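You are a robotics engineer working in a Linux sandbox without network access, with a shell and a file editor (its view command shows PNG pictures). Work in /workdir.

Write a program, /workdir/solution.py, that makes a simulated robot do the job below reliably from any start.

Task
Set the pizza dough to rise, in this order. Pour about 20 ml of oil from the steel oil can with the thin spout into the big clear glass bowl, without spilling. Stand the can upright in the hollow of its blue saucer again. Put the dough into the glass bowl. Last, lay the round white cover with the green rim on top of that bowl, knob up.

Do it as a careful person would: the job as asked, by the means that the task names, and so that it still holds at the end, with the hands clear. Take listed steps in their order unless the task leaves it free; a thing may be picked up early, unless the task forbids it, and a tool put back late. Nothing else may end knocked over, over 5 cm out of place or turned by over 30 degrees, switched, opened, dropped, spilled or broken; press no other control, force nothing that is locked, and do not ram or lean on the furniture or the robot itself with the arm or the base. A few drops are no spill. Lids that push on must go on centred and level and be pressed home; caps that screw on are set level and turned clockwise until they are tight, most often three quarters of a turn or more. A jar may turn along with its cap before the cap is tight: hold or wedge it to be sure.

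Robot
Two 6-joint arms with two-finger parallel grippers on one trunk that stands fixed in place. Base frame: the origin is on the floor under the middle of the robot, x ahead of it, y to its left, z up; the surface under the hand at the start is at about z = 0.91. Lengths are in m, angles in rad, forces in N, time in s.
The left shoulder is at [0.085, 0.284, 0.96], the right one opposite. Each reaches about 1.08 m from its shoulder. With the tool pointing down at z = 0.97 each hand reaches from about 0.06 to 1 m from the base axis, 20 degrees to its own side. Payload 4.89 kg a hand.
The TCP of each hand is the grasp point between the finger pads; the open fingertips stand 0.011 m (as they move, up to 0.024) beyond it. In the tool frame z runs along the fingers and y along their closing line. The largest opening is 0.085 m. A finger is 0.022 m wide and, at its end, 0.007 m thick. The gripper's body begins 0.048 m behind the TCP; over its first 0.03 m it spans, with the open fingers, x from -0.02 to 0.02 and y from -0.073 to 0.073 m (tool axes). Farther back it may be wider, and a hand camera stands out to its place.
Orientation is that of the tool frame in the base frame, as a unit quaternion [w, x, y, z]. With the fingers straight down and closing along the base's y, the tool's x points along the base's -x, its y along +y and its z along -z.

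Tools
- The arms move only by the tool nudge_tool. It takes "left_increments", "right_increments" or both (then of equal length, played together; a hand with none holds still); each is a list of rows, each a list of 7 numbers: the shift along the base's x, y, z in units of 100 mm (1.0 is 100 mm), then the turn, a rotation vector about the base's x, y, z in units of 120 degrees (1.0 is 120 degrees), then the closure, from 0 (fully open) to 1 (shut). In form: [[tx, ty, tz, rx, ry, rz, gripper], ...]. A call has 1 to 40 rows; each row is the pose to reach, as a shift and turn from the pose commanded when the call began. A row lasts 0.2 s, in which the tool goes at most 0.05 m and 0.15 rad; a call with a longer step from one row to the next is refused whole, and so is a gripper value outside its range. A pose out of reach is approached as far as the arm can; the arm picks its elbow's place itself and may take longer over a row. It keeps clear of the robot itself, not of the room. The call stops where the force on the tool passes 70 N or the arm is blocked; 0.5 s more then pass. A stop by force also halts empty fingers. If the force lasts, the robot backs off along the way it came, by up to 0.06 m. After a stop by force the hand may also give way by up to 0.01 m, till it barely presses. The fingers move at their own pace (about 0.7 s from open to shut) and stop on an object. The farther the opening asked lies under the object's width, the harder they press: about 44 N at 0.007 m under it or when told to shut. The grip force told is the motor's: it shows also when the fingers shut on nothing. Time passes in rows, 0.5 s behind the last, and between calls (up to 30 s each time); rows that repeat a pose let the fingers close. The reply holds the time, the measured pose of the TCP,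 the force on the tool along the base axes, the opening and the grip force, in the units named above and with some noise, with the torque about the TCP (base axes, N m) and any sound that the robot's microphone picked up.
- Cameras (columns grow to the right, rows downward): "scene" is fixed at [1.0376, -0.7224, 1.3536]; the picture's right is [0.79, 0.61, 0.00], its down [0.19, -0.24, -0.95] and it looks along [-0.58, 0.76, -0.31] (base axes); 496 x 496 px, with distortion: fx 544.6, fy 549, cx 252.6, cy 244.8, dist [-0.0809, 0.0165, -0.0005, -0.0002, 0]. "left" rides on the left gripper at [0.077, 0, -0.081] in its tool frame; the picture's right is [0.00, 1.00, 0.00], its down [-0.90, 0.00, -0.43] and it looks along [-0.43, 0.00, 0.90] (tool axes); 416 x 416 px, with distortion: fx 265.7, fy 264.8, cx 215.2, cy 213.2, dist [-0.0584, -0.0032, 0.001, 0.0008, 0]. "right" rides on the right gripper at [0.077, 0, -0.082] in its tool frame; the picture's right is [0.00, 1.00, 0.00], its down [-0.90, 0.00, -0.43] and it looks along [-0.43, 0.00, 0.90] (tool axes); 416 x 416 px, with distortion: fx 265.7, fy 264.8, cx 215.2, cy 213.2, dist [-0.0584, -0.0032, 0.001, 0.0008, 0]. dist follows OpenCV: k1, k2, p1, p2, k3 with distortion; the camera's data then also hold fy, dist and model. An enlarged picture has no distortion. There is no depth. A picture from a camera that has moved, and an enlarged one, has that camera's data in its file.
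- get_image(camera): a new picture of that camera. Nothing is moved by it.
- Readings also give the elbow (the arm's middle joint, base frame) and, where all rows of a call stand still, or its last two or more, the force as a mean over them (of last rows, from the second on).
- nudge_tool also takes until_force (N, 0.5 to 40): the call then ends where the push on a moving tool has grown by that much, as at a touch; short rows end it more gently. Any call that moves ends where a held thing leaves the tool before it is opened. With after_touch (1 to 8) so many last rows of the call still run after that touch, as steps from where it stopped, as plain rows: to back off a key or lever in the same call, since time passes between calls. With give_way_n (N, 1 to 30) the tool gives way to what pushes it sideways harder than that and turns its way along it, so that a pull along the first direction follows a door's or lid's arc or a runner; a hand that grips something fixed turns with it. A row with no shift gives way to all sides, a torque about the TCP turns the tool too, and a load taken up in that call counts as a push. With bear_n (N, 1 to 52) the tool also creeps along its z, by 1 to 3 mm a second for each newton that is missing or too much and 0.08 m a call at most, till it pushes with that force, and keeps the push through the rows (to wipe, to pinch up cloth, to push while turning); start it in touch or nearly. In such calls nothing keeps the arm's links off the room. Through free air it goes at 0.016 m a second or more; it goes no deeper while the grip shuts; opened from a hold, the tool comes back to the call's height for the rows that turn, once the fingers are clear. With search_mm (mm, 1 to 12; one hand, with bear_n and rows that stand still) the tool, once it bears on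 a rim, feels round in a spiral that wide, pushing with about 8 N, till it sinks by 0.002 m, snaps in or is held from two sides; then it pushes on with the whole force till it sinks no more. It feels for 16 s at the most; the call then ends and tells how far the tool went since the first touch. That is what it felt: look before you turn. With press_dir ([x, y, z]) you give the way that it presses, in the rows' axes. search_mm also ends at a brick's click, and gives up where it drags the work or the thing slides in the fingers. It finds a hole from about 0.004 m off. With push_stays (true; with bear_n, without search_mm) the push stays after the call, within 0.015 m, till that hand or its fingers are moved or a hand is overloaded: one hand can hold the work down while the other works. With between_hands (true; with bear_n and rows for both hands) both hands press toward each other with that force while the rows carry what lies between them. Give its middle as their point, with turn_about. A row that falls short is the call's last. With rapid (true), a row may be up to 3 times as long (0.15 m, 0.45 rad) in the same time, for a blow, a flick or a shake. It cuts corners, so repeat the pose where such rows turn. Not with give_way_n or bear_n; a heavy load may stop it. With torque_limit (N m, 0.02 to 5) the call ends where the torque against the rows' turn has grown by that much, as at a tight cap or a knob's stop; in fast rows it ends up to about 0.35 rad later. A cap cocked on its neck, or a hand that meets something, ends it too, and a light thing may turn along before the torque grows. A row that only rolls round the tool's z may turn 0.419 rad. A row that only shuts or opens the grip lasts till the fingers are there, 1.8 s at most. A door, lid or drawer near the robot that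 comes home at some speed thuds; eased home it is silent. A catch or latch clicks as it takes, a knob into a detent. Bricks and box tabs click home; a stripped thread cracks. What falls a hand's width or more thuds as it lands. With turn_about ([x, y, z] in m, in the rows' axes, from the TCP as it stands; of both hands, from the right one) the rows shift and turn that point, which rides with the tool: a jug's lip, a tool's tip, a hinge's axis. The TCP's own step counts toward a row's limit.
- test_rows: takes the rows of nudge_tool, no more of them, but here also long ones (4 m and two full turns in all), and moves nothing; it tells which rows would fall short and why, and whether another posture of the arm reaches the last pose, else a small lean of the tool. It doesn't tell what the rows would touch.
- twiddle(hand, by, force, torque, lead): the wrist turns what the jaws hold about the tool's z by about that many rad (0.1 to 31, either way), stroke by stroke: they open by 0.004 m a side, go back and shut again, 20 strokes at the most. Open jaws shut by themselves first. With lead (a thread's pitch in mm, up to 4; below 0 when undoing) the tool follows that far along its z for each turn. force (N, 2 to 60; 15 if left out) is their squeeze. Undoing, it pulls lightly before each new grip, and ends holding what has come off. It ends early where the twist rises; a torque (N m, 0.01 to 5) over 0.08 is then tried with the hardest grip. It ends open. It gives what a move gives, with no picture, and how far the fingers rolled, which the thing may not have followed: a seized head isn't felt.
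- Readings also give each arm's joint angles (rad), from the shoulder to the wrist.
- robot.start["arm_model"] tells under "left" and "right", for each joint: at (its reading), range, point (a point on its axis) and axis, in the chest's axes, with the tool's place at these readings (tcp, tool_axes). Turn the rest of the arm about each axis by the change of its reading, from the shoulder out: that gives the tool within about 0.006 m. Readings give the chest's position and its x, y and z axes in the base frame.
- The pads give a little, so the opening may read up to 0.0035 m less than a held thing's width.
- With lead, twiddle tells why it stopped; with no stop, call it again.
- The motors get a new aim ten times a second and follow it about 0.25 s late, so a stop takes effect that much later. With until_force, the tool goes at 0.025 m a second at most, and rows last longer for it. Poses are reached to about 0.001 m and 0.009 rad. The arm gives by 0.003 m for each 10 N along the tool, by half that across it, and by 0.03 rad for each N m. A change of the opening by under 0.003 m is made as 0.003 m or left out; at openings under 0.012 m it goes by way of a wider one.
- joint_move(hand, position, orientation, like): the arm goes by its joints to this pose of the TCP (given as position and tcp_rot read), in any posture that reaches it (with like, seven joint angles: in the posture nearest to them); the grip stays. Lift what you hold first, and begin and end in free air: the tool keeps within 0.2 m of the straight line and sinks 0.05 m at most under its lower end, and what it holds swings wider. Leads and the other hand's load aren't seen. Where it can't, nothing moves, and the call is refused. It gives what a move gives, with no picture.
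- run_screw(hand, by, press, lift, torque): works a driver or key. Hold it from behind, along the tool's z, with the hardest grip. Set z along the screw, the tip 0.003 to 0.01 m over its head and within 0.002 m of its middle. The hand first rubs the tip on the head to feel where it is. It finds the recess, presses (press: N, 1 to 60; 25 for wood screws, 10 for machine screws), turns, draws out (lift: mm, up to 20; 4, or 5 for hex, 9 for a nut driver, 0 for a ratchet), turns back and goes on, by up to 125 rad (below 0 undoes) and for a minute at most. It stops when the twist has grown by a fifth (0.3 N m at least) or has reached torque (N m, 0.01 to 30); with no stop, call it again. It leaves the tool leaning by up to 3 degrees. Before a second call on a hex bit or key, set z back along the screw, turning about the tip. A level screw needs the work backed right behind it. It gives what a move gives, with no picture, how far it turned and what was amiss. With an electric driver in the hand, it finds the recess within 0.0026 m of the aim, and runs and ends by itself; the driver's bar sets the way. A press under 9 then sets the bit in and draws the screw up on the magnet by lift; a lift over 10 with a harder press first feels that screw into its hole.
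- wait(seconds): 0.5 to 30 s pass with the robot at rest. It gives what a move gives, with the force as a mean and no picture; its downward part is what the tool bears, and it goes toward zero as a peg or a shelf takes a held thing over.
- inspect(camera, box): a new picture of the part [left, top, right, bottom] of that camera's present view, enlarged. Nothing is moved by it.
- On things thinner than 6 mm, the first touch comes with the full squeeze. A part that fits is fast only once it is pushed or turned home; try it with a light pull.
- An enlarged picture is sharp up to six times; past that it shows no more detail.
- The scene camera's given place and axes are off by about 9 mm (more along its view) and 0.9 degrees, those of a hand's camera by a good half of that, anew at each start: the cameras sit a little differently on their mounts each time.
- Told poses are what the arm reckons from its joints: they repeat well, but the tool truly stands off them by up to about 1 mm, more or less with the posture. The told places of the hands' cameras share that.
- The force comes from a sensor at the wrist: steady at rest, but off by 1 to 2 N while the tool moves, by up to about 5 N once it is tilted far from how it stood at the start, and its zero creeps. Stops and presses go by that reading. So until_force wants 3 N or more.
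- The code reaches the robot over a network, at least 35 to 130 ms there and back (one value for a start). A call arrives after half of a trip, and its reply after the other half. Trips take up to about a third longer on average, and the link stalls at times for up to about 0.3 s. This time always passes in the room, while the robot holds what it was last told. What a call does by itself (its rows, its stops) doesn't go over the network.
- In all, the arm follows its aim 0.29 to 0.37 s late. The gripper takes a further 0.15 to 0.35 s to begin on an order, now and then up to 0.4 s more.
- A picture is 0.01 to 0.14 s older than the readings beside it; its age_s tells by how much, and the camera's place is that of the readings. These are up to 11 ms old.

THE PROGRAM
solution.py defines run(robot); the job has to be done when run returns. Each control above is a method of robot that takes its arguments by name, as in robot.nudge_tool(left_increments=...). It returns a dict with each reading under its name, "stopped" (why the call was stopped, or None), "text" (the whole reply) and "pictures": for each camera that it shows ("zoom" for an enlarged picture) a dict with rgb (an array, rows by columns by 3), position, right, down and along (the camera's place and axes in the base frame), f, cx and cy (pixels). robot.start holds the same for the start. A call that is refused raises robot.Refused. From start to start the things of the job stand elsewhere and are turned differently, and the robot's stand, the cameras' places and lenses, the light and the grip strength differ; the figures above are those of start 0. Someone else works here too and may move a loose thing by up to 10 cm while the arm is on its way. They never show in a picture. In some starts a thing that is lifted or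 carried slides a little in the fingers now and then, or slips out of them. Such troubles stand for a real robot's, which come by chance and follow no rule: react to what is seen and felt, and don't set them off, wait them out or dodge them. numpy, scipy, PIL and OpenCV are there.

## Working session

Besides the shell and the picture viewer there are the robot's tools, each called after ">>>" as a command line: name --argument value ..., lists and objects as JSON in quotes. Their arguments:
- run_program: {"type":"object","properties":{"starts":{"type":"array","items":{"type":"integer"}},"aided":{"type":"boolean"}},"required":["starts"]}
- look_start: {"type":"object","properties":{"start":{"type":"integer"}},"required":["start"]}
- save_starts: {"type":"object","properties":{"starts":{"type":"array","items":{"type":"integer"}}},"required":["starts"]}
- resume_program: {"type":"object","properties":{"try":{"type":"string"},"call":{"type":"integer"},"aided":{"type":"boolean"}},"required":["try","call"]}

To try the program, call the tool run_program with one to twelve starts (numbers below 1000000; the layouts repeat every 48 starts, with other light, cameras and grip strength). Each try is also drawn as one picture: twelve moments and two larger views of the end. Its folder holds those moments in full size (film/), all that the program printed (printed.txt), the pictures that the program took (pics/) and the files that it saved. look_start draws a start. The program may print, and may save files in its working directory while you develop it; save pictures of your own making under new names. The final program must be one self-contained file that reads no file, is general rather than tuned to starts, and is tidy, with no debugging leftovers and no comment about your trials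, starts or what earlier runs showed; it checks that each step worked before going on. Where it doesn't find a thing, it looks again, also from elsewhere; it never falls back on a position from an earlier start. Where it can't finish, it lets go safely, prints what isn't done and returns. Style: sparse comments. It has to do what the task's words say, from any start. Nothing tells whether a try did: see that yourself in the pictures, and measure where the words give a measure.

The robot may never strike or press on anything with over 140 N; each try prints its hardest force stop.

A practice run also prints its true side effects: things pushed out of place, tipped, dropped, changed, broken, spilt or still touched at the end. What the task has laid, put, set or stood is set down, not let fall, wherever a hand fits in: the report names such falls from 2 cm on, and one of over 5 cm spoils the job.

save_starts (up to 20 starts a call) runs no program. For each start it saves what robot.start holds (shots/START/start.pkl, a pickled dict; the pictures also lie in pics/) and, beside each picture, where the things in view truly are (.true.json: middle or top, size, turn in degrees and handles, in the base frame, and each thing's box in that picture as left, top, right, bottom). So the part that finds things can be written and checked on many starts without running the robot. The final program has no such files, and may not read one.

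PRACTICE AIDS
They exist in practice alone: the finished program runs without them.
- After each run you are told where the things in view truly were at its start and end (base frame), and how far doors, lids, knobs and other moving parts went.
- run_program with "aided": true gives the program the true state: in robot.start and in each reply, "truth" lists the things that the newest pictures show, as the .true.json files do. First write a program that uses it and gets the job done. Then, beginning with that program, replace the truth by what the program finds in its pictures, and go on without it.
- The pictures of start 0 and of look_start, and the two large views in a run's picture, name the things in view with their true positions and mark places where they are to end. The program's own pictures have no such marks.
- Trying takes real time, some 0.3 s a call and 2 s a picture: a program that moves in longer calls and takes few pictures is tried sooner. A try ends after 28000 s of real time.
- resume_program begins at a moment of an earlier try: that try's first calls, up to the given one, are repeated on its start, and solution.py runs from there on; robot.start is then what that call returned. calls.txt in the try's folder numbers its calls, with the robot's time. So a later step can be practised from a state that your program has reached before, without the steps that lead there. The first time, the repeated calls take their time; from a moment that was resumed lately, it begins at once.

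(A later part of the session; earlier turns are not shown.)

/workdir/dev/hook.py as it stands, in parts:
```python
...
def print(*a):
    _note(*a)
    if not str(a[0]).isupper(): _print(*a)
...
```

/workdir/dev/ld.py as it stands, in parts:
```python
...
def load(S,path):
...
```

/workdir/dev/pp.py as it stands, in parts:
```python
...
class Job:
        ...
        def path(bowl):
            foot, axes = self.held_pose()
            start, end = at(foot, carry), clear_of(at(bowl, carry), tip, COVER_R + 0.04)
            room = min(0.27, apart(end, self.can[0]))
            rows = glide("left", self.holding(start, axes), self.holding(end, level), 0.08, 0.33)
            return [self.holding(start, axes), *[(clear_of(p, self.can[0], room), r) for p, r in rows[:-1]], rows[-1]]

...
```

>>> run_program --starts '[1,2,3,4,5,6,7,8,9,10,11,12]' --aided true

```text
start 1: the program ran to its end; ended at 385 s after 296 calls; force stops 0; side effects: bowl cover was dropped, not set down; round bowl cover was let fall 9 cm into its place; picture: runs/010_start1/film.png
truly, at the start (base frame, m): steel oil can middle [0.713, 0.223, 0.998], turned -114.0 degrees; glass mixing bowl middle [0.573, -0.082, 0.965], turned 174.0 degrees; saucer top [0.715, 0.228, 0.914], turned -90.0 degrees; pizza dough middle [0.618, -0.321, 0.933]; round bowl cover middle [0.411, 0.279, 0.929], turned 155.0 degrees; glass bowl rim top [0.573, -0.082, 1.02], turned 174.0 degrees; oil can lid middle [0.715, 0.228, 1.094], turned to -0.0 degrees (shut 0.0, open 105.0)
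truly, at the end (base frame, m): steel oil can middle [0.713, 0.223, 0.998], turned -114.0 degrees; glass mixing bowl middle [0.573, -0.082, 0.965], turned 174.0 degrees; pizza dough middle [0.574, -0.085, 0.953]; round bowl cover middle [0.4, 0.276, 0.929], turned 150.0 degrees; glass bowl rim top [0.573, -0.082, 1.02], turned 174.0 degrees; oil can lid middle [0.715, 0.228, 1.094], turned to -0.0 degrees (shut 0.0, open 105.0); blue saucer middle [0.715, 0.228, 0.92], turned -90.0 degrees
truly, parts that move: oil can lid turns from 0 (shut) to 105 (open) degrees: -0 at the start, -0 to -0 on the way, -0 at the end; brush bristles turns from -60 (shut) to 60 (open) degrees: 1.7 at the start, 1.7 to 1.7 on the way, 1.7 at the end
About 20 ml of oil are in the bowl.
Trouble with the can: its saucer doesn't stay in place
Trouble with the cover: the bowl doesn't stay in place
Trouble with the cover: stopped in row 3 (left hand): the held thing left the tool; the commanded pose is now the measured one
Trouble with the cover: the bowl doesn't stay in place
Trouble with the cover: the bowl doesn't stay in place
Trouble with the cover: stopped in row 6 (left hand): the held thing left the tool; the commanded pose is now the measured one
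Not done: cover on the bowl

start 2: the program ran to its end; ended at 318 s after 246 calls; force stops 0; side effects: none; picture: runs/010_start2/film.png
truly, at the start (base frame, m): steel oil can middle [0.663, 0.273, 0.998], turned -114.0 degrees; glass mixing bowl middle [0.439, -0.021, 0.965], turned -3.0 degrees; saucer top [0.665, 0.278, 0.914], turned -90.0 degrees; pizza dough middle [0.568, -0.271, 0.933]; round bowl cover middle [0.388, 0.451, 0.929], turned -24.0 degrees; glass bowl rim top [0.439, -0.021, 1.02], turned -3.0 degrees; oil can lid middle [0.665, 0.278, 1.094], turned to -0.0 degrees (shut 0.0, open 105.0); blue saucer middle [0.665, 0.278, 0.92], turned -90.0 degrees
truly, at the end (base frame, m): steel oil can middle [0.663, 0.274, 1.0], turned -113.0 degrees; glass mixing bowl middle [0.439, -0.021, 0.965], turned -3.0 degrees; saucer top [0.665, 0.278, 0.914], turned -90.0 degrees; pizza dough middle [0.437, -0.021, 0.951]; round bowl cover middle [0.44, -0.027, 1.039], turned -90.0 degrees; glass bowl rim top [0.439, -0.021, 1.02], turned -3.0 degrees; oil can lid middle [0.666, 0.275, 1.096], turned to -0.0 degrees (shut 0.0, open 105.0); brush bristles middle [0.733, 0.189, 0.916], turned to 1.7 degrees (shut -60.0, open 60.0); blue saucer middle [0.665, 0.278, 0.92], turned -90.0 degrees
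truly, parts that move: oil can lid turns from 0 (shut) to 105 (open) degrees: -0 at the start, -0 to -0 on the way, -0 at the end; brush bristles turns from -60 (shut) to 60 (open) degrees: 1.7 at the start, 1.7 to 1.7 on the way, 1.7 at the end
About 23 ml of oil are in the bowl.
Trouble with the cover: the bowl doesn't stay in place
Trouble with the cover: stopped in row 3 (left hand): the held thing left the tool; the commanded pose is now the measured one
Trouble with the cover: the bowl doesn't stay in place
The dough is set to rise.

start 3: the program ran to its end; ended at 477 s after 334 calls; force stops 0; side effects: none; picture: runs/010_start3/film.png
truly, at the start (base frame, m): steel oil can middle [0.663, 0.273, 0.998], turned -114.0 degrees; glass mixing bowl middle [0.738, -0.003, 0.965], turned 78.0 degrees; saucer top [0.665, 0.278, 0.914], turned -90.0 degrees; pizza dough middle [0.568, -0.271, 0.933]; round bowl cover middle [0.358, 0.48, 0.929], turned -112.0 degrees; glass bowl rim top [0.738, -0.003, 1.02], turned 78.0 degrees; oil can lid middle [0.665, 0.278, 1.094], turned to -0.0 degrees (shut 0.0, open 105.0)
truly, at the end (base frame, m): steel oil can middle [0.661, 0.275, 0.998], turned -114.0 degrees; glass mixing bowl middle [0.738, -0.003, 0.965], turned 78.0 degrees; pizza dough middle [0.743, -0.002, 0.955]; round bowl cover middle [0.355, 0.474, 0.929], turned -119.0 degrees; glass bowl rim top [0.738, -0.003, 1.02], turned 78.0 degrees; oil can lid middle [0.664, 0.28, 1.094], turned to -0.0 degrees (shut 0.0, open 105.0); blue saucer middle [0.663, 0.279, 0.92], turned -91.0 degrees
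truly, parts that move: oil can lid turns from 0 (shut) to 105 (open) degrees: -0 at the start, -0 to -0 on the way, -0 at the end; brush bristles turns from -60 (shut) to 60 (open) degrees: 1.7 at the start, 1.7 to 1.7 on the way, 1.7 at the end
About 20 ml of oil are in the bowl.
Trouble with the cover: the bowl doesn't stay in place
Trouble with the cover: the bowl doesn't stay in place
Trouble with the cover: the bowl doesn't stay in place
Trouble with the cover: the bowl doesn't stay in place
Trouble with the cover: the bowl doesn't stay in place
Not done: cover on the bowl

start 4: the program ran to its end; ended at 226 s after 113 calls; force stops 0; side effects: none; picture: runs/010_start4/film.png
truly, at the start (base frame, m): steel oil can middle [0.613, 0.223, 0.998], turned -114.0 degrees; glass mixing bowl middle [0.708, -0.054, 0.965], turned 68.0 degrees; saucer top [0.615, 0.228, 0.914], turned -90.0 degrees; pizza dough middle [0.518, -0.321, 0.933]; round bowl cover middle [0.305, 0.361, 0.929], turned -88.0 degrees; glass bowl rim top [0.708, -0.054, 1.02], turned 68.0 degrees; oil can lid middle [0.615, 0.228, 1.094], turned to -0.0 degrees (shut 0.0, open 105.0); blue saucer middle [0.615, 0.228, 0.92], turned -90.0 degrees; brush bristles middle [0.683, 0.139, 0.916], turned to 1.7 degrees (shut -60.0, open 60.0); silicone basting brush middle [0.739, 0.205, 0.916], turned -130.0 degrees
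truly, at the end (base frame, m): steel oil can middle [0.607, 0.226, 1.005], turned -125.0 degrees; glass mixing bowl middle [0.707, -0.058, 0.965], turned 67.0 degrees; saucer top [0.615, 0.228, 0.914], turned -90.0 degrees; pizza dough middle [0.518, -0.321, 0.933]; round bowl cover middle [0.305, 0.361, 0.929], turned -88.0 degrees; glass bowl rim top [0.707, -0.058, 1.02], turned 67.0 degrees; oil can lid middle [0.642, 0.215, 1.094], turned to -0.0 degrees (shut 0.0, open 105.0); blue saucer middle [0.615, 0.228, 0.92], turned -90.0 degrees; brush bristles middle [0.683, 0.139, 0.916], turned to 1.7 degrees (shut -60.0, open 60.0); silicone basting brush middle [0.739, 0.205, 0.916], turned -130.0 degrees
truly, parts that move: oil can lid turns from 0 (shut) to 105 (open) degrees: -0 at the start, -0 to -0 on the way, -0 at the end; brush bristles turns from -60 (shut) to 60 (open) degrees: 1.7 at the start, 1.7 to 1.7 on the way, 1.7 at the end
Trouble with the can: it has shifted too far in the hand
Trouble with the can: it is not to be seen standing
Trouble with the can: it is not to be seen standing
Trouble with the can: it is not to be seen standing
Trouble with the can: it is not to be seen standing
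Not done: oil poured and can put back; dough in the bowl; cover on the bowl

start 5: the program ran to its end; ended at 143 s after 114 calls; force stops 0; side effects: none; picture: runs/010_start5/film.png
truly, at the start (base frame, m): steel oil can middle [0.663, 0.323, 0.998], turned -114.0 degrees; glass mixing bowl middle [0.726, 0.088, 0.965], turned -4.0 degrees; saucer top [0.665, 0.328, 0.914], turned -90.0 degrees; pizza dough middle [0.568, -0.221, 0.933]; round bowl cover middle [0.362, 0.502, 0.929], turned -172.0 degrees; glass bowl rim top [0.726, 0.088, 1.02], turned -4.0 degrees; oil can lid middle [0.665, 0.328, 1.094], turned to -0.0 degrees (shut 0.0, open 105.0); blue saucer middle [0.665, 0.328, 0.92], turned -90.0 degrees
truly, at the end (base frame, m): steel oil can middle [0.662, 0.323, 0.998], turned -114.0 degrees; glass mixing bowl middle [0.726, 0.088, 0.965], turned -4.0 degrees; pizza dough middle [0.733, 0.089, 0.953]; round bowl cover middle [0.724, 0.083, 1.039], turned 128.0 degrees; glass bowl rim top [0.726, 0.088, 1.02], turned -4.0 degrees; oil can lid middle [0.664, 0.328, 1.094], turned to -0.0 degrees (shut 0.0, open 105.0); brush bristles middle [0.733, 0.239, 0.916], turned to 1.7 degrees (shut -60.0, open 60.0); silicone basting brush middle [0.79, 0.305, 0.916], turned -131.0 degrees; blue saucer middle [0.664, 0.328, 0.92], turned -90.0 degrees
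truly, parts that move: oil can lid turns from 0 (shut) to 105 (open) degrees: -0 at the start, -0 to -0 on the way, -0 at the end; brush bristles turns from -60 (shut) to 60 (open) degrees: 1.7 at the start, 1.7 to 1.7 on the way, 1.7 at the end
About 20 ml of oil are in the bowl.
The dough is set to rise.

start 6: the program ran to its end; ended at 431 s after 327 calls; force stops 0; side effects: none; picture: runs/010_start6/film.png
truly, at the start (base frame, m): steel oil can middle [0.613, 0.273, 0.998], turned -114.0 degrees; glass mixing bowl middle [0.478, -0.001, 0.965], turned -98.0 degrees; saucer top [0.615, 0.278, 0.914], turned -90.0 degrees; pizza dough middle [0.518, -0.271, 0.933]; round bowl cover middle [0.338, 0.384, 0.929], turned -100.0 degrees; glass bowl rim top [0.478, -0.001, 1.02], turned -98.0 degrees; oil can lid middle [0.615, 0.278, 1.094], turned to -0.0 degrees (shut 0.0, open 105.0)
truly, at the end (base frame, m): steel oil can middle [0.613, 0.273, 0.998], turned -113.0 degrees; glass mixing bowl middle [0.478, -0.001, 0.965], turned -98.0 degrees; pizza dough middle [0.48, -0.004, 0.952]; round bowl cover middle [0.341, 0.381, 0.929], turned -102.0 degrees; glass bowl rim top [0.478, -0.001, 1.02], turned -98.0 degrees; oil can lid middle [0.615, 0.278, 1.094], turned to -0.0 degrees (shut 0.0, open 105.0); blue saucer middle [0.615, 0.278, 0.92], turned -90.0 degrees
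truly, parts that move: oil can lid turns from 0 (shut) to 105 (open) degrees: -0 at the start, -0 to -0 on the way, -0 at the end; brush bristles turns from -60 (shut) to 60 (open) degrees: 1.7 at the start, 1.7 to 1.7 on the way, 1.7 at the end
About 20 ml of oil are in the bowl.
Trouble with the cover: the bowl doesn't stay in place
Trouble with the cover: the bowl doesn't stay in place
Trouble with the cover: the bowl doesn't stay in place
Trouble with the cover: the bowl doesn't stay in place
Trouble with the cover: the bowl doesn't stay in place
Not done: cover on the bowl

start 7: the program ran to its end; ended at 433 s after 327 calls; force stops 0; side effects: none; picture: runs/010_start7/film.png
truly, at the start (base frame, m): steel oil can middle [0.663, 0.223, 0.998], turned -114.0 degrees; glass mixing bowl middle [0.421, -0.069, 0.965], turned 84.0 degrees; saucer top [0.665, 0.228, 0.914], turned -90.0 degrees; pizza dough middle [0.568, -0.321, 0.933]; round bowl cover middle [0.407, 0.263, 0.929], turned -5.0 degrees; glass bowl rim top [0.421, -0.069, 1.02], turned 84.0 degrees; oil can lid middle [0.665, 0.228, 1.094], turned to -0.0 degrees (shut 0.0, open 105.0); blue saucer middle [0.665, 0.228, 0.92], turned -90.0 degrees; brush bristles middle [0.733, 0.139, 0.916], turned to 1.7 degrees (shut -60.0, open 60.0); silicone basting brush middle [0.789, 0.205, 0.916], turned -130.0 degrees
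truly, at the end (base frame, m): steel oil can middle [0.661, 0.222, 0.998], turned -112.0 degrees; glass mixing bowl middle [0.421, -0.069, 0.965], turned 84.0 degrees; saucer top [0.664, 0.227, 0.914], turned -90.0 degrees; pizza dough middle [0.423, -0.071, 0.947]; round bowl cover middle [0.406, 0.261, 0.929], turned -5.0 degrees; glass bowl rim top [0.421, -0.069, 1.02], turned 84.0 degrees; oil can lid middle [0.663, 0.227, 1.094], turned to -0.0 degrees (shut 0.0, open 105.0); blue saucer middle [0.664, 0.227, 0.92], turned -90.0 degrees; brush bristles middle [0.733, 0.139, 0.916], turned to 1.7 degrees (shut -60.0, open 60.0); silicone basting brush middle [0.789, 0.205, 0.916], turned -130.0 degrees
truly, parts that move: oil can lid turns from 0 (shut) to 105 (open) degrees: -0 at the start, -0 to -0 on the way, -0 at the end; brush bristles turns from -60 (shut) to 60 (open) degrees: 1.7 at the start, 1.7 to 1.7 on the way, 1.7 at the end
About 20 ml of oil are in the bowl.
Trouble with the cover: the bowl doesn't stay in place
Trouble with the cover: the bowl doesn't stay in place
Trouble with the cover: the bowl doesn't stay in place
Trouble with the cover: the bowl doesn't stay in place
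Trouble with the cover: the bowl doesn't stay in place
Not done: cover on the bowl

start 8: the program ran to its end; ended at 446 s after 327 calls; force stops 0; side effects: none; picture: runs/010_start8/film.png
truly, at the start (base frame, m): steel oil can middle [0.663, 0.223, 0.998], turned -114.0 degrees; glass mixing bowl middle [0.631, -0.057, 0.965], turned 162.0 degrees; saucer top [0.665, 0.228, 0.914], turned -90.0 degrees; pizza dough middle [0.568, -0.321, 0.933]; round bowl cover middle [0.398, 0.362, 0.929], turned 92.0 degrees; glass bowl rim top [0.631, -0.057, 1.02], turned 162.0 degrees; oil can lid middle [0.665, 0.228, 1.094], turned to -0.0 degrees (shut 0.0, open 105.0)
truly, at the end (base frame, m): steel oil can middle [0.663, 0.222, 0.998], turned -112.0 degrees; glass mixing bowl middle [0.631, -0.057, 0.965], turned 162.0 degrees; pizza dough middle [0.633, -0.059, 0.95]; round bowl cover middle [0.394, 0.361, 0.929], turned 92.0 degrees; glass bowl rim top [0.631, -0.057, 1.02], turned 162.0 degrees; oil can lid middle [0.664, 0.227, 1.094], turned to -0.0 degrees (shut 0.0, open 105.0); blue saucer middle [0.665, 0.228, 0.92], turned -90.0 degrees
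truly, parts that move: oil can lid turns from 0 (shut) to 105 (open) degrees: -0 at the start, -0 to -0 on the way, -0 at the end; brush bristles turns from -60 (shut) to 60 (open) degrees: 1.7 at the start, 1.7 to 1.7 on the way, 1.7 at the end
About 20 ml of oil are in the bowl.
Trouble with the cover: the bowl doesn't stay in place
Trouble with the cover: the bowl doesn't stay in place
Trouble with the cover: the bowl doesn't stay in place
Trouble with the cover: the bowl doesn't stay in place
Trouble with the cover: the bowl doesn't stay in place
Not done: cover on the bowl

start 9: the program ran to its end; ended at 140 s after 123 calls; force stops 0; side effects: none; picture: runs/010_start9/film.png
truly, at the start (base frame, m): steel oil can middle [0.663, 0.273, 0.998], turned -114.0 degrees; glass mixing bowl middle [0.716, 0.025, 0.965], turned 175.0 degrees; saucer top [0.665, 0.278, 0.914], turned -90.0 degrees; pizza dough middle [0.568, -0.271, 0.933]; round bowl cover middle [0.373, 0.123, 0.929], turned 71.0 degrees; glass bowl rim top [0.716, 0.025, 1.02], turned 175.0 degrees; oil can lid middle [0.665, 0.278, 1.094], turned to -0.0 degrees (shut 0.0, open 105.0)
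truly, at the end (base frame, m): steel oil can middle [0.663, 0.272, 0.998], turned -111.0 degrees; glass mixing bowl middle [0.716, 0.025, 0.965], turned 175.0 degrees; saucer top [0.665, 0.277, 0.914], turned -91.0 degrees; pizza dough middle [0.721, 0.028, 0.954]; round bowl cover middle [0.716, 0.019, 1.039], turned 14.0 degrees; glass bowl rim top [0.716, 0.025, 1.02], turned 175.0 degrees; oil can lid middle [0.665, 0.277, 1.094], turned to -0.0 degrees (shut 0.0, open 105.0); brush bristles middle [0.733, 0.189, 0.916], turned to 1.7 degrees (shut -60.0, open 60.0); silicone basting brush middle [0.79, 0.255, 0.916], turned -131.0 degrees; blue saucer middle [0.665, 0.277, 0.92], turned -91.0 degrees
truly, parts that move: oil can lid turns from 0 (shut) to 105 (open) degrees: -0 at the start, -0 to -0 on the way, -0 at the end; brush bristles turns from -60 (shut) to 60 (open) degrees: 1.7 at the start, 1.7 to 1.7 on the way, 1.7 at the end
About 19 ml of oil are in the bowl.
The dough is set to rise.

start 10: the program ran to its end; ended at 472 s after 353 calls; force stops 0; side effects: none; picture: runs/010_start10/film.png
truly, at the start (base frame, m): steel oil can middle [0.713, 0.273, 0.998], turned -114.0 degrees; glass mixing bowl middle [0.547, 0.03, 0.965], turned -93.0 degrees; saucer top [0.715, 0.278, 0.914], turned -90.0 degrees; pizza dough middle [0.618, -0.271, 0.933]; round bowl cover middle [0.437, 0.516, 0.929], turned 73.0 degrees; glass bowl rim top [0.547, 0.03, 1.02], turned -93.0 degrees
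truly, at the end (base frame, m): steel oil can middle [0.713, 0.273, 0.998], turned -114.0 degrees; glass mixing bowl middle [0.547, 0.03, 0.965], turned -93.0 degrees; pizza dough middle [0.548, 0.03, 0.954]; round bowl cover middle [0.44, 0.513, 0.929], turned 78.0 degrees; glass bowl rim top [0.547, 0.03, 1.02], turned -93.0 degrees; oil can lid middle [0.715, 0.278, 1.094], turned to -0.0 degrees (shut 0.0, open 105.0); blue saucer middle [0.715, 0.278, 0.92], turned -90.0 degrees
truly, parts that move: oil can lid turns from 0 (shut) to 105 (open) degrees: -0 at the start, -0 to -0 on the way, -0 at the end; brush bristles turns from -60 (shut) to 60 (open) degrees: 1.7 at the start, 1.7 to 1.7 on the way, 1.7 at the end
About 20 ml of oil are in the bowl.
Trouble with the can: its saucer doesn't stay in place
Trouble with the cover: the bowl doesn't stay in place
Trouble with the cover: the bowl doesn't stay in place
Trouble with the cover: the bowl doesn't stay in place
Trouble with the cover: the bowl doesn't stay in place
Trouble with the cover: the bowl doesn't stay in place
Not done: cover on the bowl

start 11: the program ran to its end; ended at 204 s after 152 calls; force stops 0; side effects: none; picture: runs/010_start11/film.png
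truly, at the start (base frame, m): steel oil can middle [0.613, 0.223, 0.998], turned -114.0 degrees; glass mixing bowl middle [0.381, -0.074, 0.965], turned 169.0 degrees; saucer top [0.615, 0.228, 0.914], turned -90.0 degrees; pizza dough middle [0.518, -0.321, 0.933]; round bowl cover middle [0.31, 0.424, 0.929], turned 101.0 degrees; glass bowl rim top [0.381, -0.074, 1.02], turned 169.0 degrees; oil can lid middle [0.615, 0.228, 1.094], turned to -0.0 degrees (shut 0.0, open 105.0)
truly, at the end (base frame, m): steel oil can middle [0.612, 0.224, 0.998], turned -113.0 degrees; glass mixing bowl middle [0.381, -0.074, 0.965], turned 169.0 degrees; saucer top [0.614, 0.228, 0.914], turned -90.0 degrees; pizza dough middle [0.382, -0.076, 0.952]; round bowl cover middle [0.387, -0.084, 1.039], turned 37.0 degrees; glass bowl rim top [0.381, -0.074, 1.02], turned 169.0 degrees; oil can lid middle [0.614, 0.229, 1.094], turned to -0.0 degrees (shut 0.0, open 105.0); brush bristles middle [0.683, 0.139, 0.916], turned to 1.7 degrees (shut -60.0, open 60.0)
truly, parts that move: oil can lid turns from 0 (shut) to 105 (open) degrees: -0 at the start, -0 to -0 on the way, -0 at the end; brush bristles turns from -60 (shut) to 60 (open) degrees: 1.7 at the start, 1.7 to 1.7 on the way, 1.7 at the end
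About 20 ml of oil are in the bowl.
Trouble with the cover: the fingers missed its knob
Trouble with the cover: stopped in row 5 (left hand): the held thing left the tool; the commanded pose is now the measured one
The dough is set to rise.

start 12: the program ran to its end; ended at 445 s after 338 calls; force stops 0; side effects: none; picture: runs/010_start12/film.png
truly, at the start (base frame, m): steel oil can middle [0.613, 0.273, 0.998], turned -114.0 degrees; glass mixing bowl middle [0.734, -0.023, 0.965], turned -171.0 degrees; saucer top [0.615, 0.278, 0.914], turned -90.0 degrees; pizza dough middle [0.518, -0.271, 0.933]; round bowl cover middle [0.323, 0.188, 0.929], turned 83.0 degrees; glass bowl rim top [0.734, -0.023, 1.02], turned -171.0 degrees; oil can lid middle [0.615, 0.278, 1.094], turned to -0.0 degrees (shut 0.0, open 105.0)
truly, at the end (base frame, m): steel oil can middle [0.612, 0.273, 0.998], turned -113.0 degrees; glass mixing bowl middle [0.734, -0.023, 0.965], turned -171.0 degrees; pizza dough middle [0.739, -0.024, 0.954]; round bowl cover middle [0.324, 0.189, 0.929], turned 82.0 degrees; glass bowl rim top [0.734, -0.023, 1.02], turned -171.0 degrees; oil can lid middle [0.614, 0.278, 1.094], turned to -0.0 degrees (shut 0.0, open 105.0); blue saucer middle [0.614, 0.278, 0.92], turned -90.0 degrees; brush bristles middle [0.683, 0.189, 0.916], turned to 1.7 degrees (shut -60.0, open 60.0)
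truly, parts that move: oil can lid turns from 0 (shut) to 105 (open) degrees: -0 at the start, -0 to -0 on the way, -0 at the end; brush bristles turns from -60 (shut) to 60 (open) degrees: 1.7 at the start, 1.7 to 1.7 on the way, 1.7 at the end
About 21 ml of oil are in the bowl.
Trouble with the dough: it isn't in the bowl
Trouble with the cover: the bowl doesn't stay in place
Trouble with the cover: the bowl doesn't stay in place
Trouble with the cover: the bowl doesn't stay in place
Trouble with the cover: the bowl doesn't stay in place
Trouble with the cover: the bowl doesn't stay in place
Not done: cover on the bowl
```

```bash
cd /workdir; n(){ grep -vE "POUR" runs/010_start$1/notes.txt | cut -c1-110; }; echo == 4; n 4 | sed -n 6,22p; echo == 1; n 1 | sed -n 8,52p; echo == 11; n 11 | tail -32; echo == 12; n 12 | grep -B4 -A1 "isn't in"
```

```text
== 4
10 17.4 (37) standing [0.6152, 0.2286, 0.914] yaw -114.0 tilt 0.0 0.409
12 20.7 (46) standing [0.6152, 0.2286, 0.914] yaw -113.0 tilt 0.0 0.349
18 32.8 (74) find_round BOWL [0.712, -0.049, 0.91] 0.352
19 32.8 (76) find_round BOWL [0.711, -0.049, 0.91] 0.368
21 32.8 (81) loose [0.6939, 0.078, 1.034] yaw -102.3 tilt 15.5 0.085
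21 32.8 (81) Trouble with the can: it has shifted too far in the hand
23 39.8 (98) STOP stopped in row 5 (left hand): the force on the tool changed by as much as was asked; the c
34 55.9 (185) find_round BOWL [0.707, -0.057, 0.91] 0.304
34 55.9 (187) find_round SAUCER [0.614, 0.229, 0.91] 0.178
34 55.9 (189) find_round COVER [0.305, 0.363, 0.91] 0.522
34 55.9 (190) find_round COVER [0.344, 0.317, 1.017] 0.158
34 55.9 (191) find_dough [0.5189, -0.3192, 0.935] 1.560
36 64.6 (232) standing [0.6296, 0.2202, 0.914] yaw -18.0 tilt 0.0 0.244
36 64.6 (233) standing [0.6368, 0.2172, 0.914] yaw -18.0 tilt 0.0 0.268
38 71.5 (265) standing [0.6266, 0.2274, 0.914] yaw -43.0 tilt 0.0 0.029
41 77.3 (292) standing [0.6362, 0.217, 0.914] yaw -19.0 tilt 0.0 0.241
41 77.3 (293) standing [0.5888, 0.204, 0.914] yaw -29.0 tilt 0.0 0.215
== 1
18 31.4 (75) find_round BOWL [0.572, -0.084, 0.91] 0.325
19 31.4 (77) find_round BOWL [0.572, -0.083, 0.91] 0.347
21 31.4 (82) loose [0.6358, 0.0078, 1.0226] yaw -124.4 tilt 1.2 0.256
23 33.6 (88) find_round BOWL [0.571, -0.084, 0.91] 0.302
24 33.6 (90) find_round BOWL [0.571, -0.084, 0.91] 0.301
26 34.8 (94) find_round BOWL [0.571, -0.084, 0.91] 0.300
28 35.7 (98) find_round BOWL [0.571, -0.084, 0.91] 0.300
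30 36.7 (102) find_round BOWL [0.571, -0.084, 0.91] 0.303
32 37.7 (106) find_round BOWL [0.571, -0.084, 0.91] 0.302
34 38.6 (109) find_round BOWL [0.571, -0.084, 0.91] 0.304
36 39.7 (114) find_round BOWL [0.571, -0.084, 0.91] 0.302
38 40.7 (118) find_round BOWL [0.571, -0.084, 0.91] 0.305
40 41.7 (122) find_round BOWL [0.572, -0.085, 0.91] 0.301
42 42.7 (127) find_round BOWL [0.572, -0.085, 0.91] 0.301
44 43.7 (136) find_round BOWL [0.572, -0.085, 0.91] 0.303
46 44.6 (146) find_round BOWL [0.572, -0.085, 0.91] 0.304
48 45.8 (157) find_round BOWL [0.572, -0.085, 0.91] 0.304
50 46.8 (167) find_round BOWL [0.572, -0.085, 0.91] 0.303
52 47.8 (177) find_round BOWL [0.571, -0.084, 0.91] 0.303
54 48.8 (188) find_round BOWL [0.572, -0.085, 0.91] 0.302
56 51.3 (205) find_round BOWL [0.571, -0.084, 0.91] 0.301
57 53.5 (209) About 20 ml of oil are in the bowl.
59 56.1 (216) find_round SAUCER [0.714, 0.225, 0.91] 0.475
60 56.1 (218) find_round SAUCER [0.714, 0.227, 0.91] 0.474
62 56.1 (222) loose [0.7153, 0.2294, 1.0493] yaw -113.8 tilt 1.1 0.259
64 58.8 (228) find_round SAUCER [0.712, 0.218, 0.91] 0.415
66 60.8 (233) find_round SAUCER [0.714, 0.225, 0.91] 0.479
67 60.8 (235) find_round SAUCER [0.714, 0.227, 0.91] 0.469
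69 60.8 (238) loose [0.7135, 0.2277, 1.0487] yaw -113.7 tilt 0.2 0.258
71 63.4 (245) find_round SAUCER [0.713, 0.218, 0.91] 0.413
73 65.4 (250) find_round SAUCER [0.715, 0.225, 0.91] 0.480
74 65.4 (251) find_round SAUCER [0.714, 0.227, 0.91] 0.466
76 65.4 (254) loose [0.7134, 0.2263, 1.0488] yaw -113.7 tilt 0.2 0.259
78 67.8 (259) find_round SAUCER [0.712, 0.218, 0.91] 0.414
80 69.8 (264) find_round SAUCER [0.715, 0.225, 0.91] 0.479
81 69.8 (266) find_round SAUCER [0.714, 0.227, 0.91] 0.469
83 69.8 (269) loose [0.7137, 0.2281, 1.049] yaw -113.7 tilt 0.2 0.252
85 72.3 (275) find_round SAUCER [0.713, 0.218, 0.91] 0.409
85 72.3 (275) Trouble with the can: its saucer doesn't stay in place
87 76.0 (282) STOP stopped in row 9 (left hand): the force on the tool changed by as much as was asked; the c
98 92.4 (315) find_round BOWL [0.573, -0.082, 0.91] 0.273
98 92.4 (315) find_round SAUCER [0.715, 0.228, 0.91] 0.312
98 92.4 (316) find_round COVER [0.411, 0.279, 0.91] 0.609
98 92.4 (317) find_round COVER [0.466, 0.324, 1.017] 0.098
98 92.4 (317) find_dough [0.6195, -0.3214, 0.935] 1.560
== 11
84 95.1 (335) find_round BOWL [0.38, -0.074, 0.91] 0.291
86 100.0 (369) STOP stopped in row 9 (right hand): the force on the tool changed by as much as was asked; the 
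92 108.2 (405) find_round BOWL [0.38, -0.073, 0.91] 0.317
93 108.2 (407) find_dough [0.3819, -0.0745, 0.953] 2.263
95 111.9 (414) find_round COVER [0.31, 0.423, 0.91] 0.717
97 114.2 (419) find_round COVER [0.31, 0.422, 0.91] 0.746
99 118.4 (426) Trouble with the cover: the fingers missed its knob
110 134.5 (464) find_round BOWL [0.38, -0.074, 0.91] 0.290
110 134.5 (464) find_round SAUCER [0.614, 0.228, 0.91] 0.349
110 134.5 (465) find_round COVER [0.382, 0.394, 0.91] 0.587
110 134.5 (466) find_round COVER [0.444, 0.408, 1.017] 0.141
110 134.5 (466) find_dough [0.3786, -0.0727, 0.935] 2.363
112 142.5 (481) find_round COVER [0.383, 0.395, 0.91] 0.681
114 144.8 (486) find_round COVER [0.383, 0.395, 0.91] 0.704
118 152.0 (497) STOP stopped in row 5 (left hand): the held thing left the tool; the commanded pose is now the
118 152.0 (497) Trouble with the cover: stopped in row 5 (left hand): the held thing left the tool; the comman
129 167.3 (533) find_round BOWL [0.381, -0.074, 0.91] 0.295
129 167.3 (534) find_round SAUCER [0.615, 0.228, 0.91] 0.351
129 167.3 (535) find_round COVER [0.385, 0.395, 0.91] 0.598
129 167.3 (537) find_round COVER [0.446, 0.409, 1.017] 0.125
129 167.3 (537) find_dough [0.379, -0.0715, 0.935] 2.348
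131 176.8 (559) find_round COVER [0.385, 0.395, 0.91] 0.721
133 179.2 (566) find_round COVER [0.385, 0.395, 0.91] 0.703
138 190.7 (583) find_round BOWL [0.383, -0.077, 0.91] 0.325
139 190.7 (585) find_round BOWL [0.382, -0.077, 0.91] 0.328
141 190.7 (587) loose [0.3778, -0.0679, 1.1057] yaw -59.9 tilt 1.2 0.425
143 193.3 (591) find_round BOWL [0.383, -0.078, 0.91] 0.227
145 193.3 (593) loose [0.3825, -0.0767, 1.0491] yaw -59.9 tilt 0.3 0.439
147 198.6 (599) STOP stopped in row 13 (left hand): the force on the tool changed by as much as was asked; the
152 203.5 (622) find_round COVER [0.385, -0.084, 1.017] 0.578
152 203.5 (622) The dough is set to rise.
152 203.5 (622) END
== 12
86 91.9 (335) find_round BOWL [0.734, -0.023, 0.91] 0.265
88 96.4 (356) STOP stopped in row 7 (right hand): the force on the tool changed by as much as was asked; the 
94 104.2 (393) find_round BOWL [0.735, -0.023, 0.91] 0.337
95 104.2 (395) find_dough [0.9246, 0.1458, 0.953] 1.307
95 104.2 (395) Trouble with the dough: it isn't in the bowl
106 120.0 (424) find_round BOWL [0.734, -0.022, 0.91] 0.331
```

View /workdir/runs/010_start4/film.png

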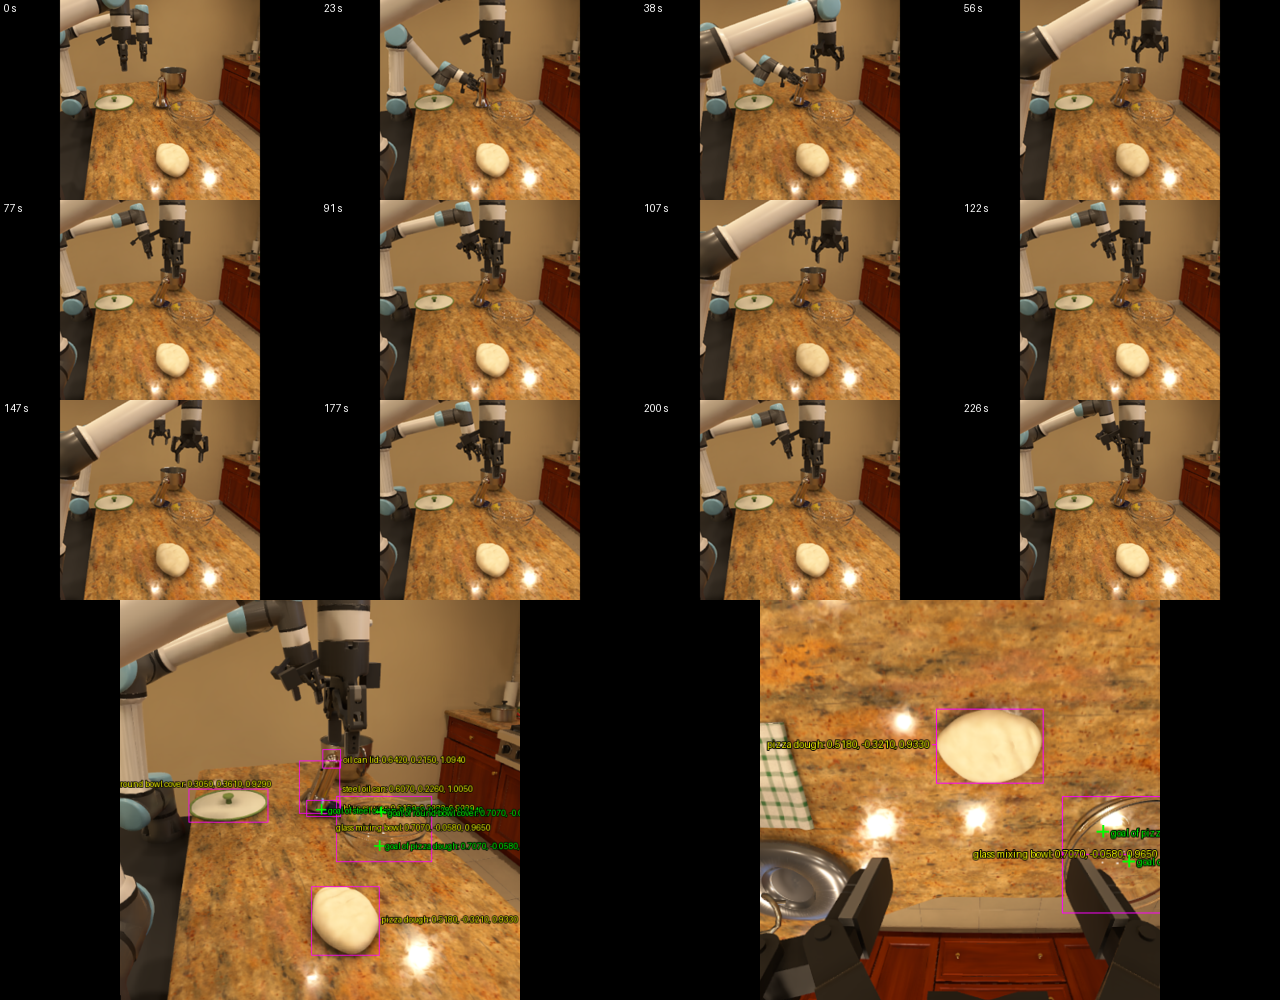

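```bash
cd /workdir; cat > dev/tr.py <<'E'
import sys,pickle; sys.path.insert(0,'/workdir/dev')
import numpy as np
L=pickle.load(open(f'/workdir/runs/{sys.argv[1]}/log.pkl','rb')); a,b=int(sys.argv[2]),int(sys.argv[3]); h=sys.argv[4]; names=sys.argv[5:]
for i in range(a,min(b+1,len(L))):
    n,k,o=L[i]
    s=f"{i} {n[:5]} "
    if 'clock' in o: s+=f"{o['clock']} r{len(k.get(h+'_increments',[]))} {o[h+'_position']} F{o[h+'_ft_force']} T{o[h+'_wrist_torque']} w{o[h+'_grip_width']} g{o[h+'_finger_force']}"
    for t in o.get('truth',[]):
        if any(x in t['name'] for x in names): s+=f" | {t['name'][-8:]} {t.get('centre')} {t.get('yaw','')} {t.get('tilt','')}"
    print(s)
E
python3 dev/tr.py 010_start4 13 27 left "oil can" "mixing"; echo; python3 dev/tr.py 010_start1 14 21 left "oil can"; echo;  python3 dev/tr.py 010_start11 94 103 left cover;  python3 dev/tr.py 010_start11 114 120 left cover; grep -n "left the tool" runs/010_start*/notes.txt | grep STOP | cut -c1-80
```

```text
13 nudge 23.4 r9 [0.6122, 0.2297, 1.0286] F[-0.7, 1.2, 2.4] T[0.01, 0.22, -0.03] w0.0792 g0.0 |  oil can [0.613, 0.223, 0.998] -114.0 0 | ing bowl [0.708, -0.054, 0.965] 68.0 0 |  can lid [0.615, 0.228, 1.094]  
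14 nudge 25.8 r2 [0.612, 0.2296, 1.0288] F[-0.2, 1.1, 2.2] T[0.02, 0.25, -0.1] w0.0614 g35.9 |  oil can [0.613, 0.224, 0.998] -114.0 0 | ing bowl [0.708, -0.054, 0.965] 68.0 0 |  can lid [0.615, 0.229, 1.094]  
15 nudge 27.3 r4 [0.6123, 0.2296, 1.0585] F[-0.5, 0.9, -2.5] T[0.04, 0.2, -0.02] w0.0614 g35.3 |  oil can [0.613, 0.224, 1.028] -114.0 0 | ing bowl [0.708, -0.054, 0.965] 68.0 0 |  can lid [0.616, 0.229, 1.124]  
16 nudge 29.9 r6 [0.6127, 0.2297, 1.1692] F[-0.3, 0.9, -2.4] T[0.03, 0.21, -0.01] w0.0603 g34.7 |  oil can [0.613, 0.227, 1.108] -126.0 5 | ing bowl [0.708, -0.054, 0.965] 68.0 0 |  can lid [0.622, 0.224, 1.203]  
17 nudge 32.8 r11 [0.752, 0.0466, 1.1606] F[-0.7, 1.3, 2.5] T[0.12, 0.19, -0.03] w0.0596 g33.8 |  oil can [0.739, 0.049, 1.105] -129.0 21 | ing bowl [0.709, -0.054, 0.969] 68.0 5 |  can lid [0.772, 0.037, 1.194]  
18 get_i  |  oil can [0.739, 0.049, 1.105] -129.0 21 | ing bowl [0.709, -0.054, 0.969] 68.0 5 |  can lid [0.772, 0.037, 1.194]  
19 inspe  |  oil can [0.739, 0.049, 1.105] -129.0 21 | ing bowl [0.708, -0.054, 0.969] 67.0 5 |  can lid [0.772, 0.037, 1.194]  
20 get_i  |  oil can [0.739, 0.049, 1.105] -129.0 21 | ing bowl [0.708, -0.054, 0.969] 67.0 4 |  can lid [0.772, 0.037, 1.194]  
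21 inspe  |  oil can [0.739, 0.049, 1.105] -129.0 21 | ing bowl [0.708, -0.054, 0.969] 67.0 4 |  can lid [0.772, 0.037, 1.194]  
22 nudge 38.3 r19 [0.6124, 0.2301, 1.069] F[-0.2, 1.2, -1.8] T[0.02, 0.22, -0.04] w0.0596 g33.9 |  oil can [0.601, 0.23, 1.012] -126.0 18 | ing bowl [0.707, -0.058, 0.965] 67.0 0 |  can lid [0.631, 0.222, 1.103]  
23 nudge 39.8 r15 [0.6128, 0.2298, 1.0638] F[0.2, 0.8, -0.5] T[0.02, 0.17, -0.04] w0.0596 g33.1 |  oil can [0.602, 0.23, 1.007] -126.0 18 | ing bowl [0.707, -0.058, 0.965] 67.0 0 |  can lid [0.632, 0.222, 1.098]  
24 nudge 41.3 r2 [0.6121, 0.2299, 1.0636] F[-0.4, 0.7, 2.4] T[0.05, 0.25, 0.01] w0.0795 g0.1 |  oil can [0.607, 0.226, 1.005] -125.0 21 | ing bowl [0.707, -0.058, 0.965] 67.0 0 |  can lid [0.642, 0.215, 1.094]  
25 nudge 43.5 r7 [0.5463, 0.2583, 1.0888] F[-0.1, 0.7, 1.8] T[0.01, 0.16, 0.0] w0.0795 g0.0 |  oil can [0.607, 0.226, 1.005] -125.0 21 | ing bowl [0.707, -0.058, 0.965] 67.0 0 |  can lid [0.642, 0.215, 1.094]  
26 nudge 46.0 r9 [0.5104, 0.2729, 1.2389] F[0.2, 0.5, 0.3] T[-0.07, 0.03, -0.01] w0.0795 g0.1 |  oil can [0.607, 0.226, 1.005] -125.0 21 | ing bowl [0.707, -0.058, 0.965] 67.0 0 |  can lid [0.642, 0.215, 1.094]  
27 get_i  |  oil can [0.607, 0.226, 1.005] -125.0 21 | ing bowl [0.707, -0.058, 0.965] 67.0 0 |  can lid [0.642, 0.215, 1.094]  

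14 nudge 24.9 r2 [0.7119, 0.2302, 1.0295] F[-0.1, 0.5, 0.4] T[0.0, 0.08, -0.07] w0.0615 g35.5 |  oil can [0.713, 0.223, 0.998] -114.0 0 |  can lid [0.715, 0.228, 1.094]  
15 nudge 26.9 r4 [0.7126, 0.2298, 1.0594] F[0.1, 0.8, -4.8] T[-0.03, 0.04, -0.12] w0.0611 g35.7 |  oil can [0.713, 0.223, 1.007] -114.0 0 |  can lid [0.716, 0.228, 1.103]  
16 nudge 28.8 r6 [0.7127, 0.2303, 1.1694] F[1.7, 0.7, -5.2] T[-0.04, 0.11, -0.17] w0.0611 g35.7 |  oil can [0.714, 0.223, 1.117] -114.0 0 |  can lid [0.715, 0.228, 1.213]  
17 nudge 31.4 r10 [0.633, 0.0109, 1.1601] F[0.3, 0.8, -4.1] T[0.01, 0.12, -0.12] w0.0611 g35.8 |  oil can [0.633, 0.004, 1.108] -124.0 0 |  can lid [0.636, 0.008, 1.204]  
18 get_i  |  oil can [0.633, 0.004, 1.108] -124.0 0 |  can lid [0.636, 0.008, 1.203]  
19 inspe  |  oil can [0.633, 0.004, 1.108] -124.0 0 |  can lid [0.636, 0.008, 1.204]  
20 get_i  |  oil can [0.633, 0.004, 1.108] -124.0 0 |  can lid [0.636, 0.008, 1.204]  
21 inspe  |  oil can [0.633, 0.004, 1.108] -124.0 0 |  can lid [0.636, 0.008, 1.204]  

94 nudge 111.9 r12 [0.3091, 0.4228, 1.1901] F[-0.8, 0.6, -0.9] T[-0.03, -0.1, -0.01] w0.0851 g0.1 | wl cover [0.31, 0.424, 0.929] 101.0 0
95 get_i  | wl cover [0.31, 0.424, 0.929] 101.0 0
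96 nudge 114.2 r7 [0.3092, 0.4228, 1.0101] F[-0.5, 0.6, -0.6] T[-0.06, -0.06, 0.02] w0.0851 g0.0 | wl cover [0.31, 0.424, 0.929] 101.0 0
97 get_i  | wl cover [0.31, 0.424, 0.929] 101.0 0
98 nudge 116.5 r7 [0.309, 0.4222, 0.9476] F[-0.8, 0.3, -0.7] T[0.01, -0.1, 0.0] w0.0851 g0.0 | wl cover [0.382, 0.395, 0.929] 100.0 0
99 nudge 118.4 r2 [0.309, 0.4222, 0.9477] F[-1.0, 0.3, -0.6] T[-0.02, -0.13, -0.01] w0.0 g23.2 | wl cover [0.382, 0.395, 0.929] 100.0 0
100 nudge 120.3 r2 [0.309, 0.4222, 0.9477] F[-0.8, 0.4, -0.7] T[-0.02, -0.11, 0.0] w0.0651 g0.0 | wl cover [0.382, 0.395, 0.929] 100.0 0
101 nudge 122.1 r5 [0.3091, 0.4219, 0.9971] F[-1.1, 0.5, -1.3] T[0.0, -0.14, -0.05] w0.0651 g0.1 | wl cover [0.382, 0.395, 0.929] 100.0 0
102 nudge 124.2 r7 [0.309, 0.4222, 1.1599] F[-1.1, 0.6, -1.3] T[-0.03, -0.14, -0.05] w0.0851 g0.1 | wl cover [0.382, 0.395, 0.929] 100.0 0
103 get_i  | wl cover [0.382, 0.395, 0.929] 100.0 0
114 get_i  | wl cover [0.382, 0.395, 0.929] 100.0 0
115 nudge 147.1 r7 [0.3816, 0.3949, 0.9473] F[-0.7, 0.5, -0.1] T[-0.06, -0.1, 0.01] w0.0851 g0.1 | wl cover [0.382, 0.395, 0.929] 100.0 0
116 nudge 149.1 r2 [0.3814, 0.3948, 0.9475] F[-1.0, 0.2, -0.2] T[0.0, -0.24, 0.0] w0.0385 g28.9 | wl cover [0.382, 0.395, 0.929] 100.0 0
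117 nudge 150.4 r3 [0.3822, 0.395, 0.9772] F[-0.1, 0.4, -2.5] T[-0.01, -0.01, 0.0] w0.0385 g28.8 | wl cover [0.382, 0.395, 0.959] 100.0 0
118 nudge 152.0 r26 [0.3812, 0.3951, 1.1059] F[-0.5, 0.5, -0.7] T[-0.05, -0.09, -0.01] w0.0 g23.0 | wl cover [0.384, 0.396, 0.929] 97.0 0
119 nudge 153.9 r2 [0.3813, 0.3949, 1.1059] F[-0.3, 0.5, -0.8] T[-0.05, -0.06, -0.01] w0.0648 g0.1 | wl cover [0.384, 0.396, 0.929] 97.0 0
120 nudge 155.7 r5 [0.3811, 0.3946, 1.156] F[-0.5, 0.6, -0.7] T[-0.06, -0.06, 0.0] w0.0648 g0.1 | wl cover [0.384, 0.396, 0.929] 97.0 0
runs/010_start1/notes.txt:103:176 210.7 (592) STOP stopped in row 3 (left hand):
runs/010_start1/notes.txt:163:293 379.7 (900) STOP stopped in row 6 (left hand):
runs/010_start11/notes.txt:70:118 152.0 (497) STOP stopped in row 5 (left hand):
runs/010_start2/notes.txt:89:150 187.2 (653) STOP stopped in row 3 (left hand): 
```

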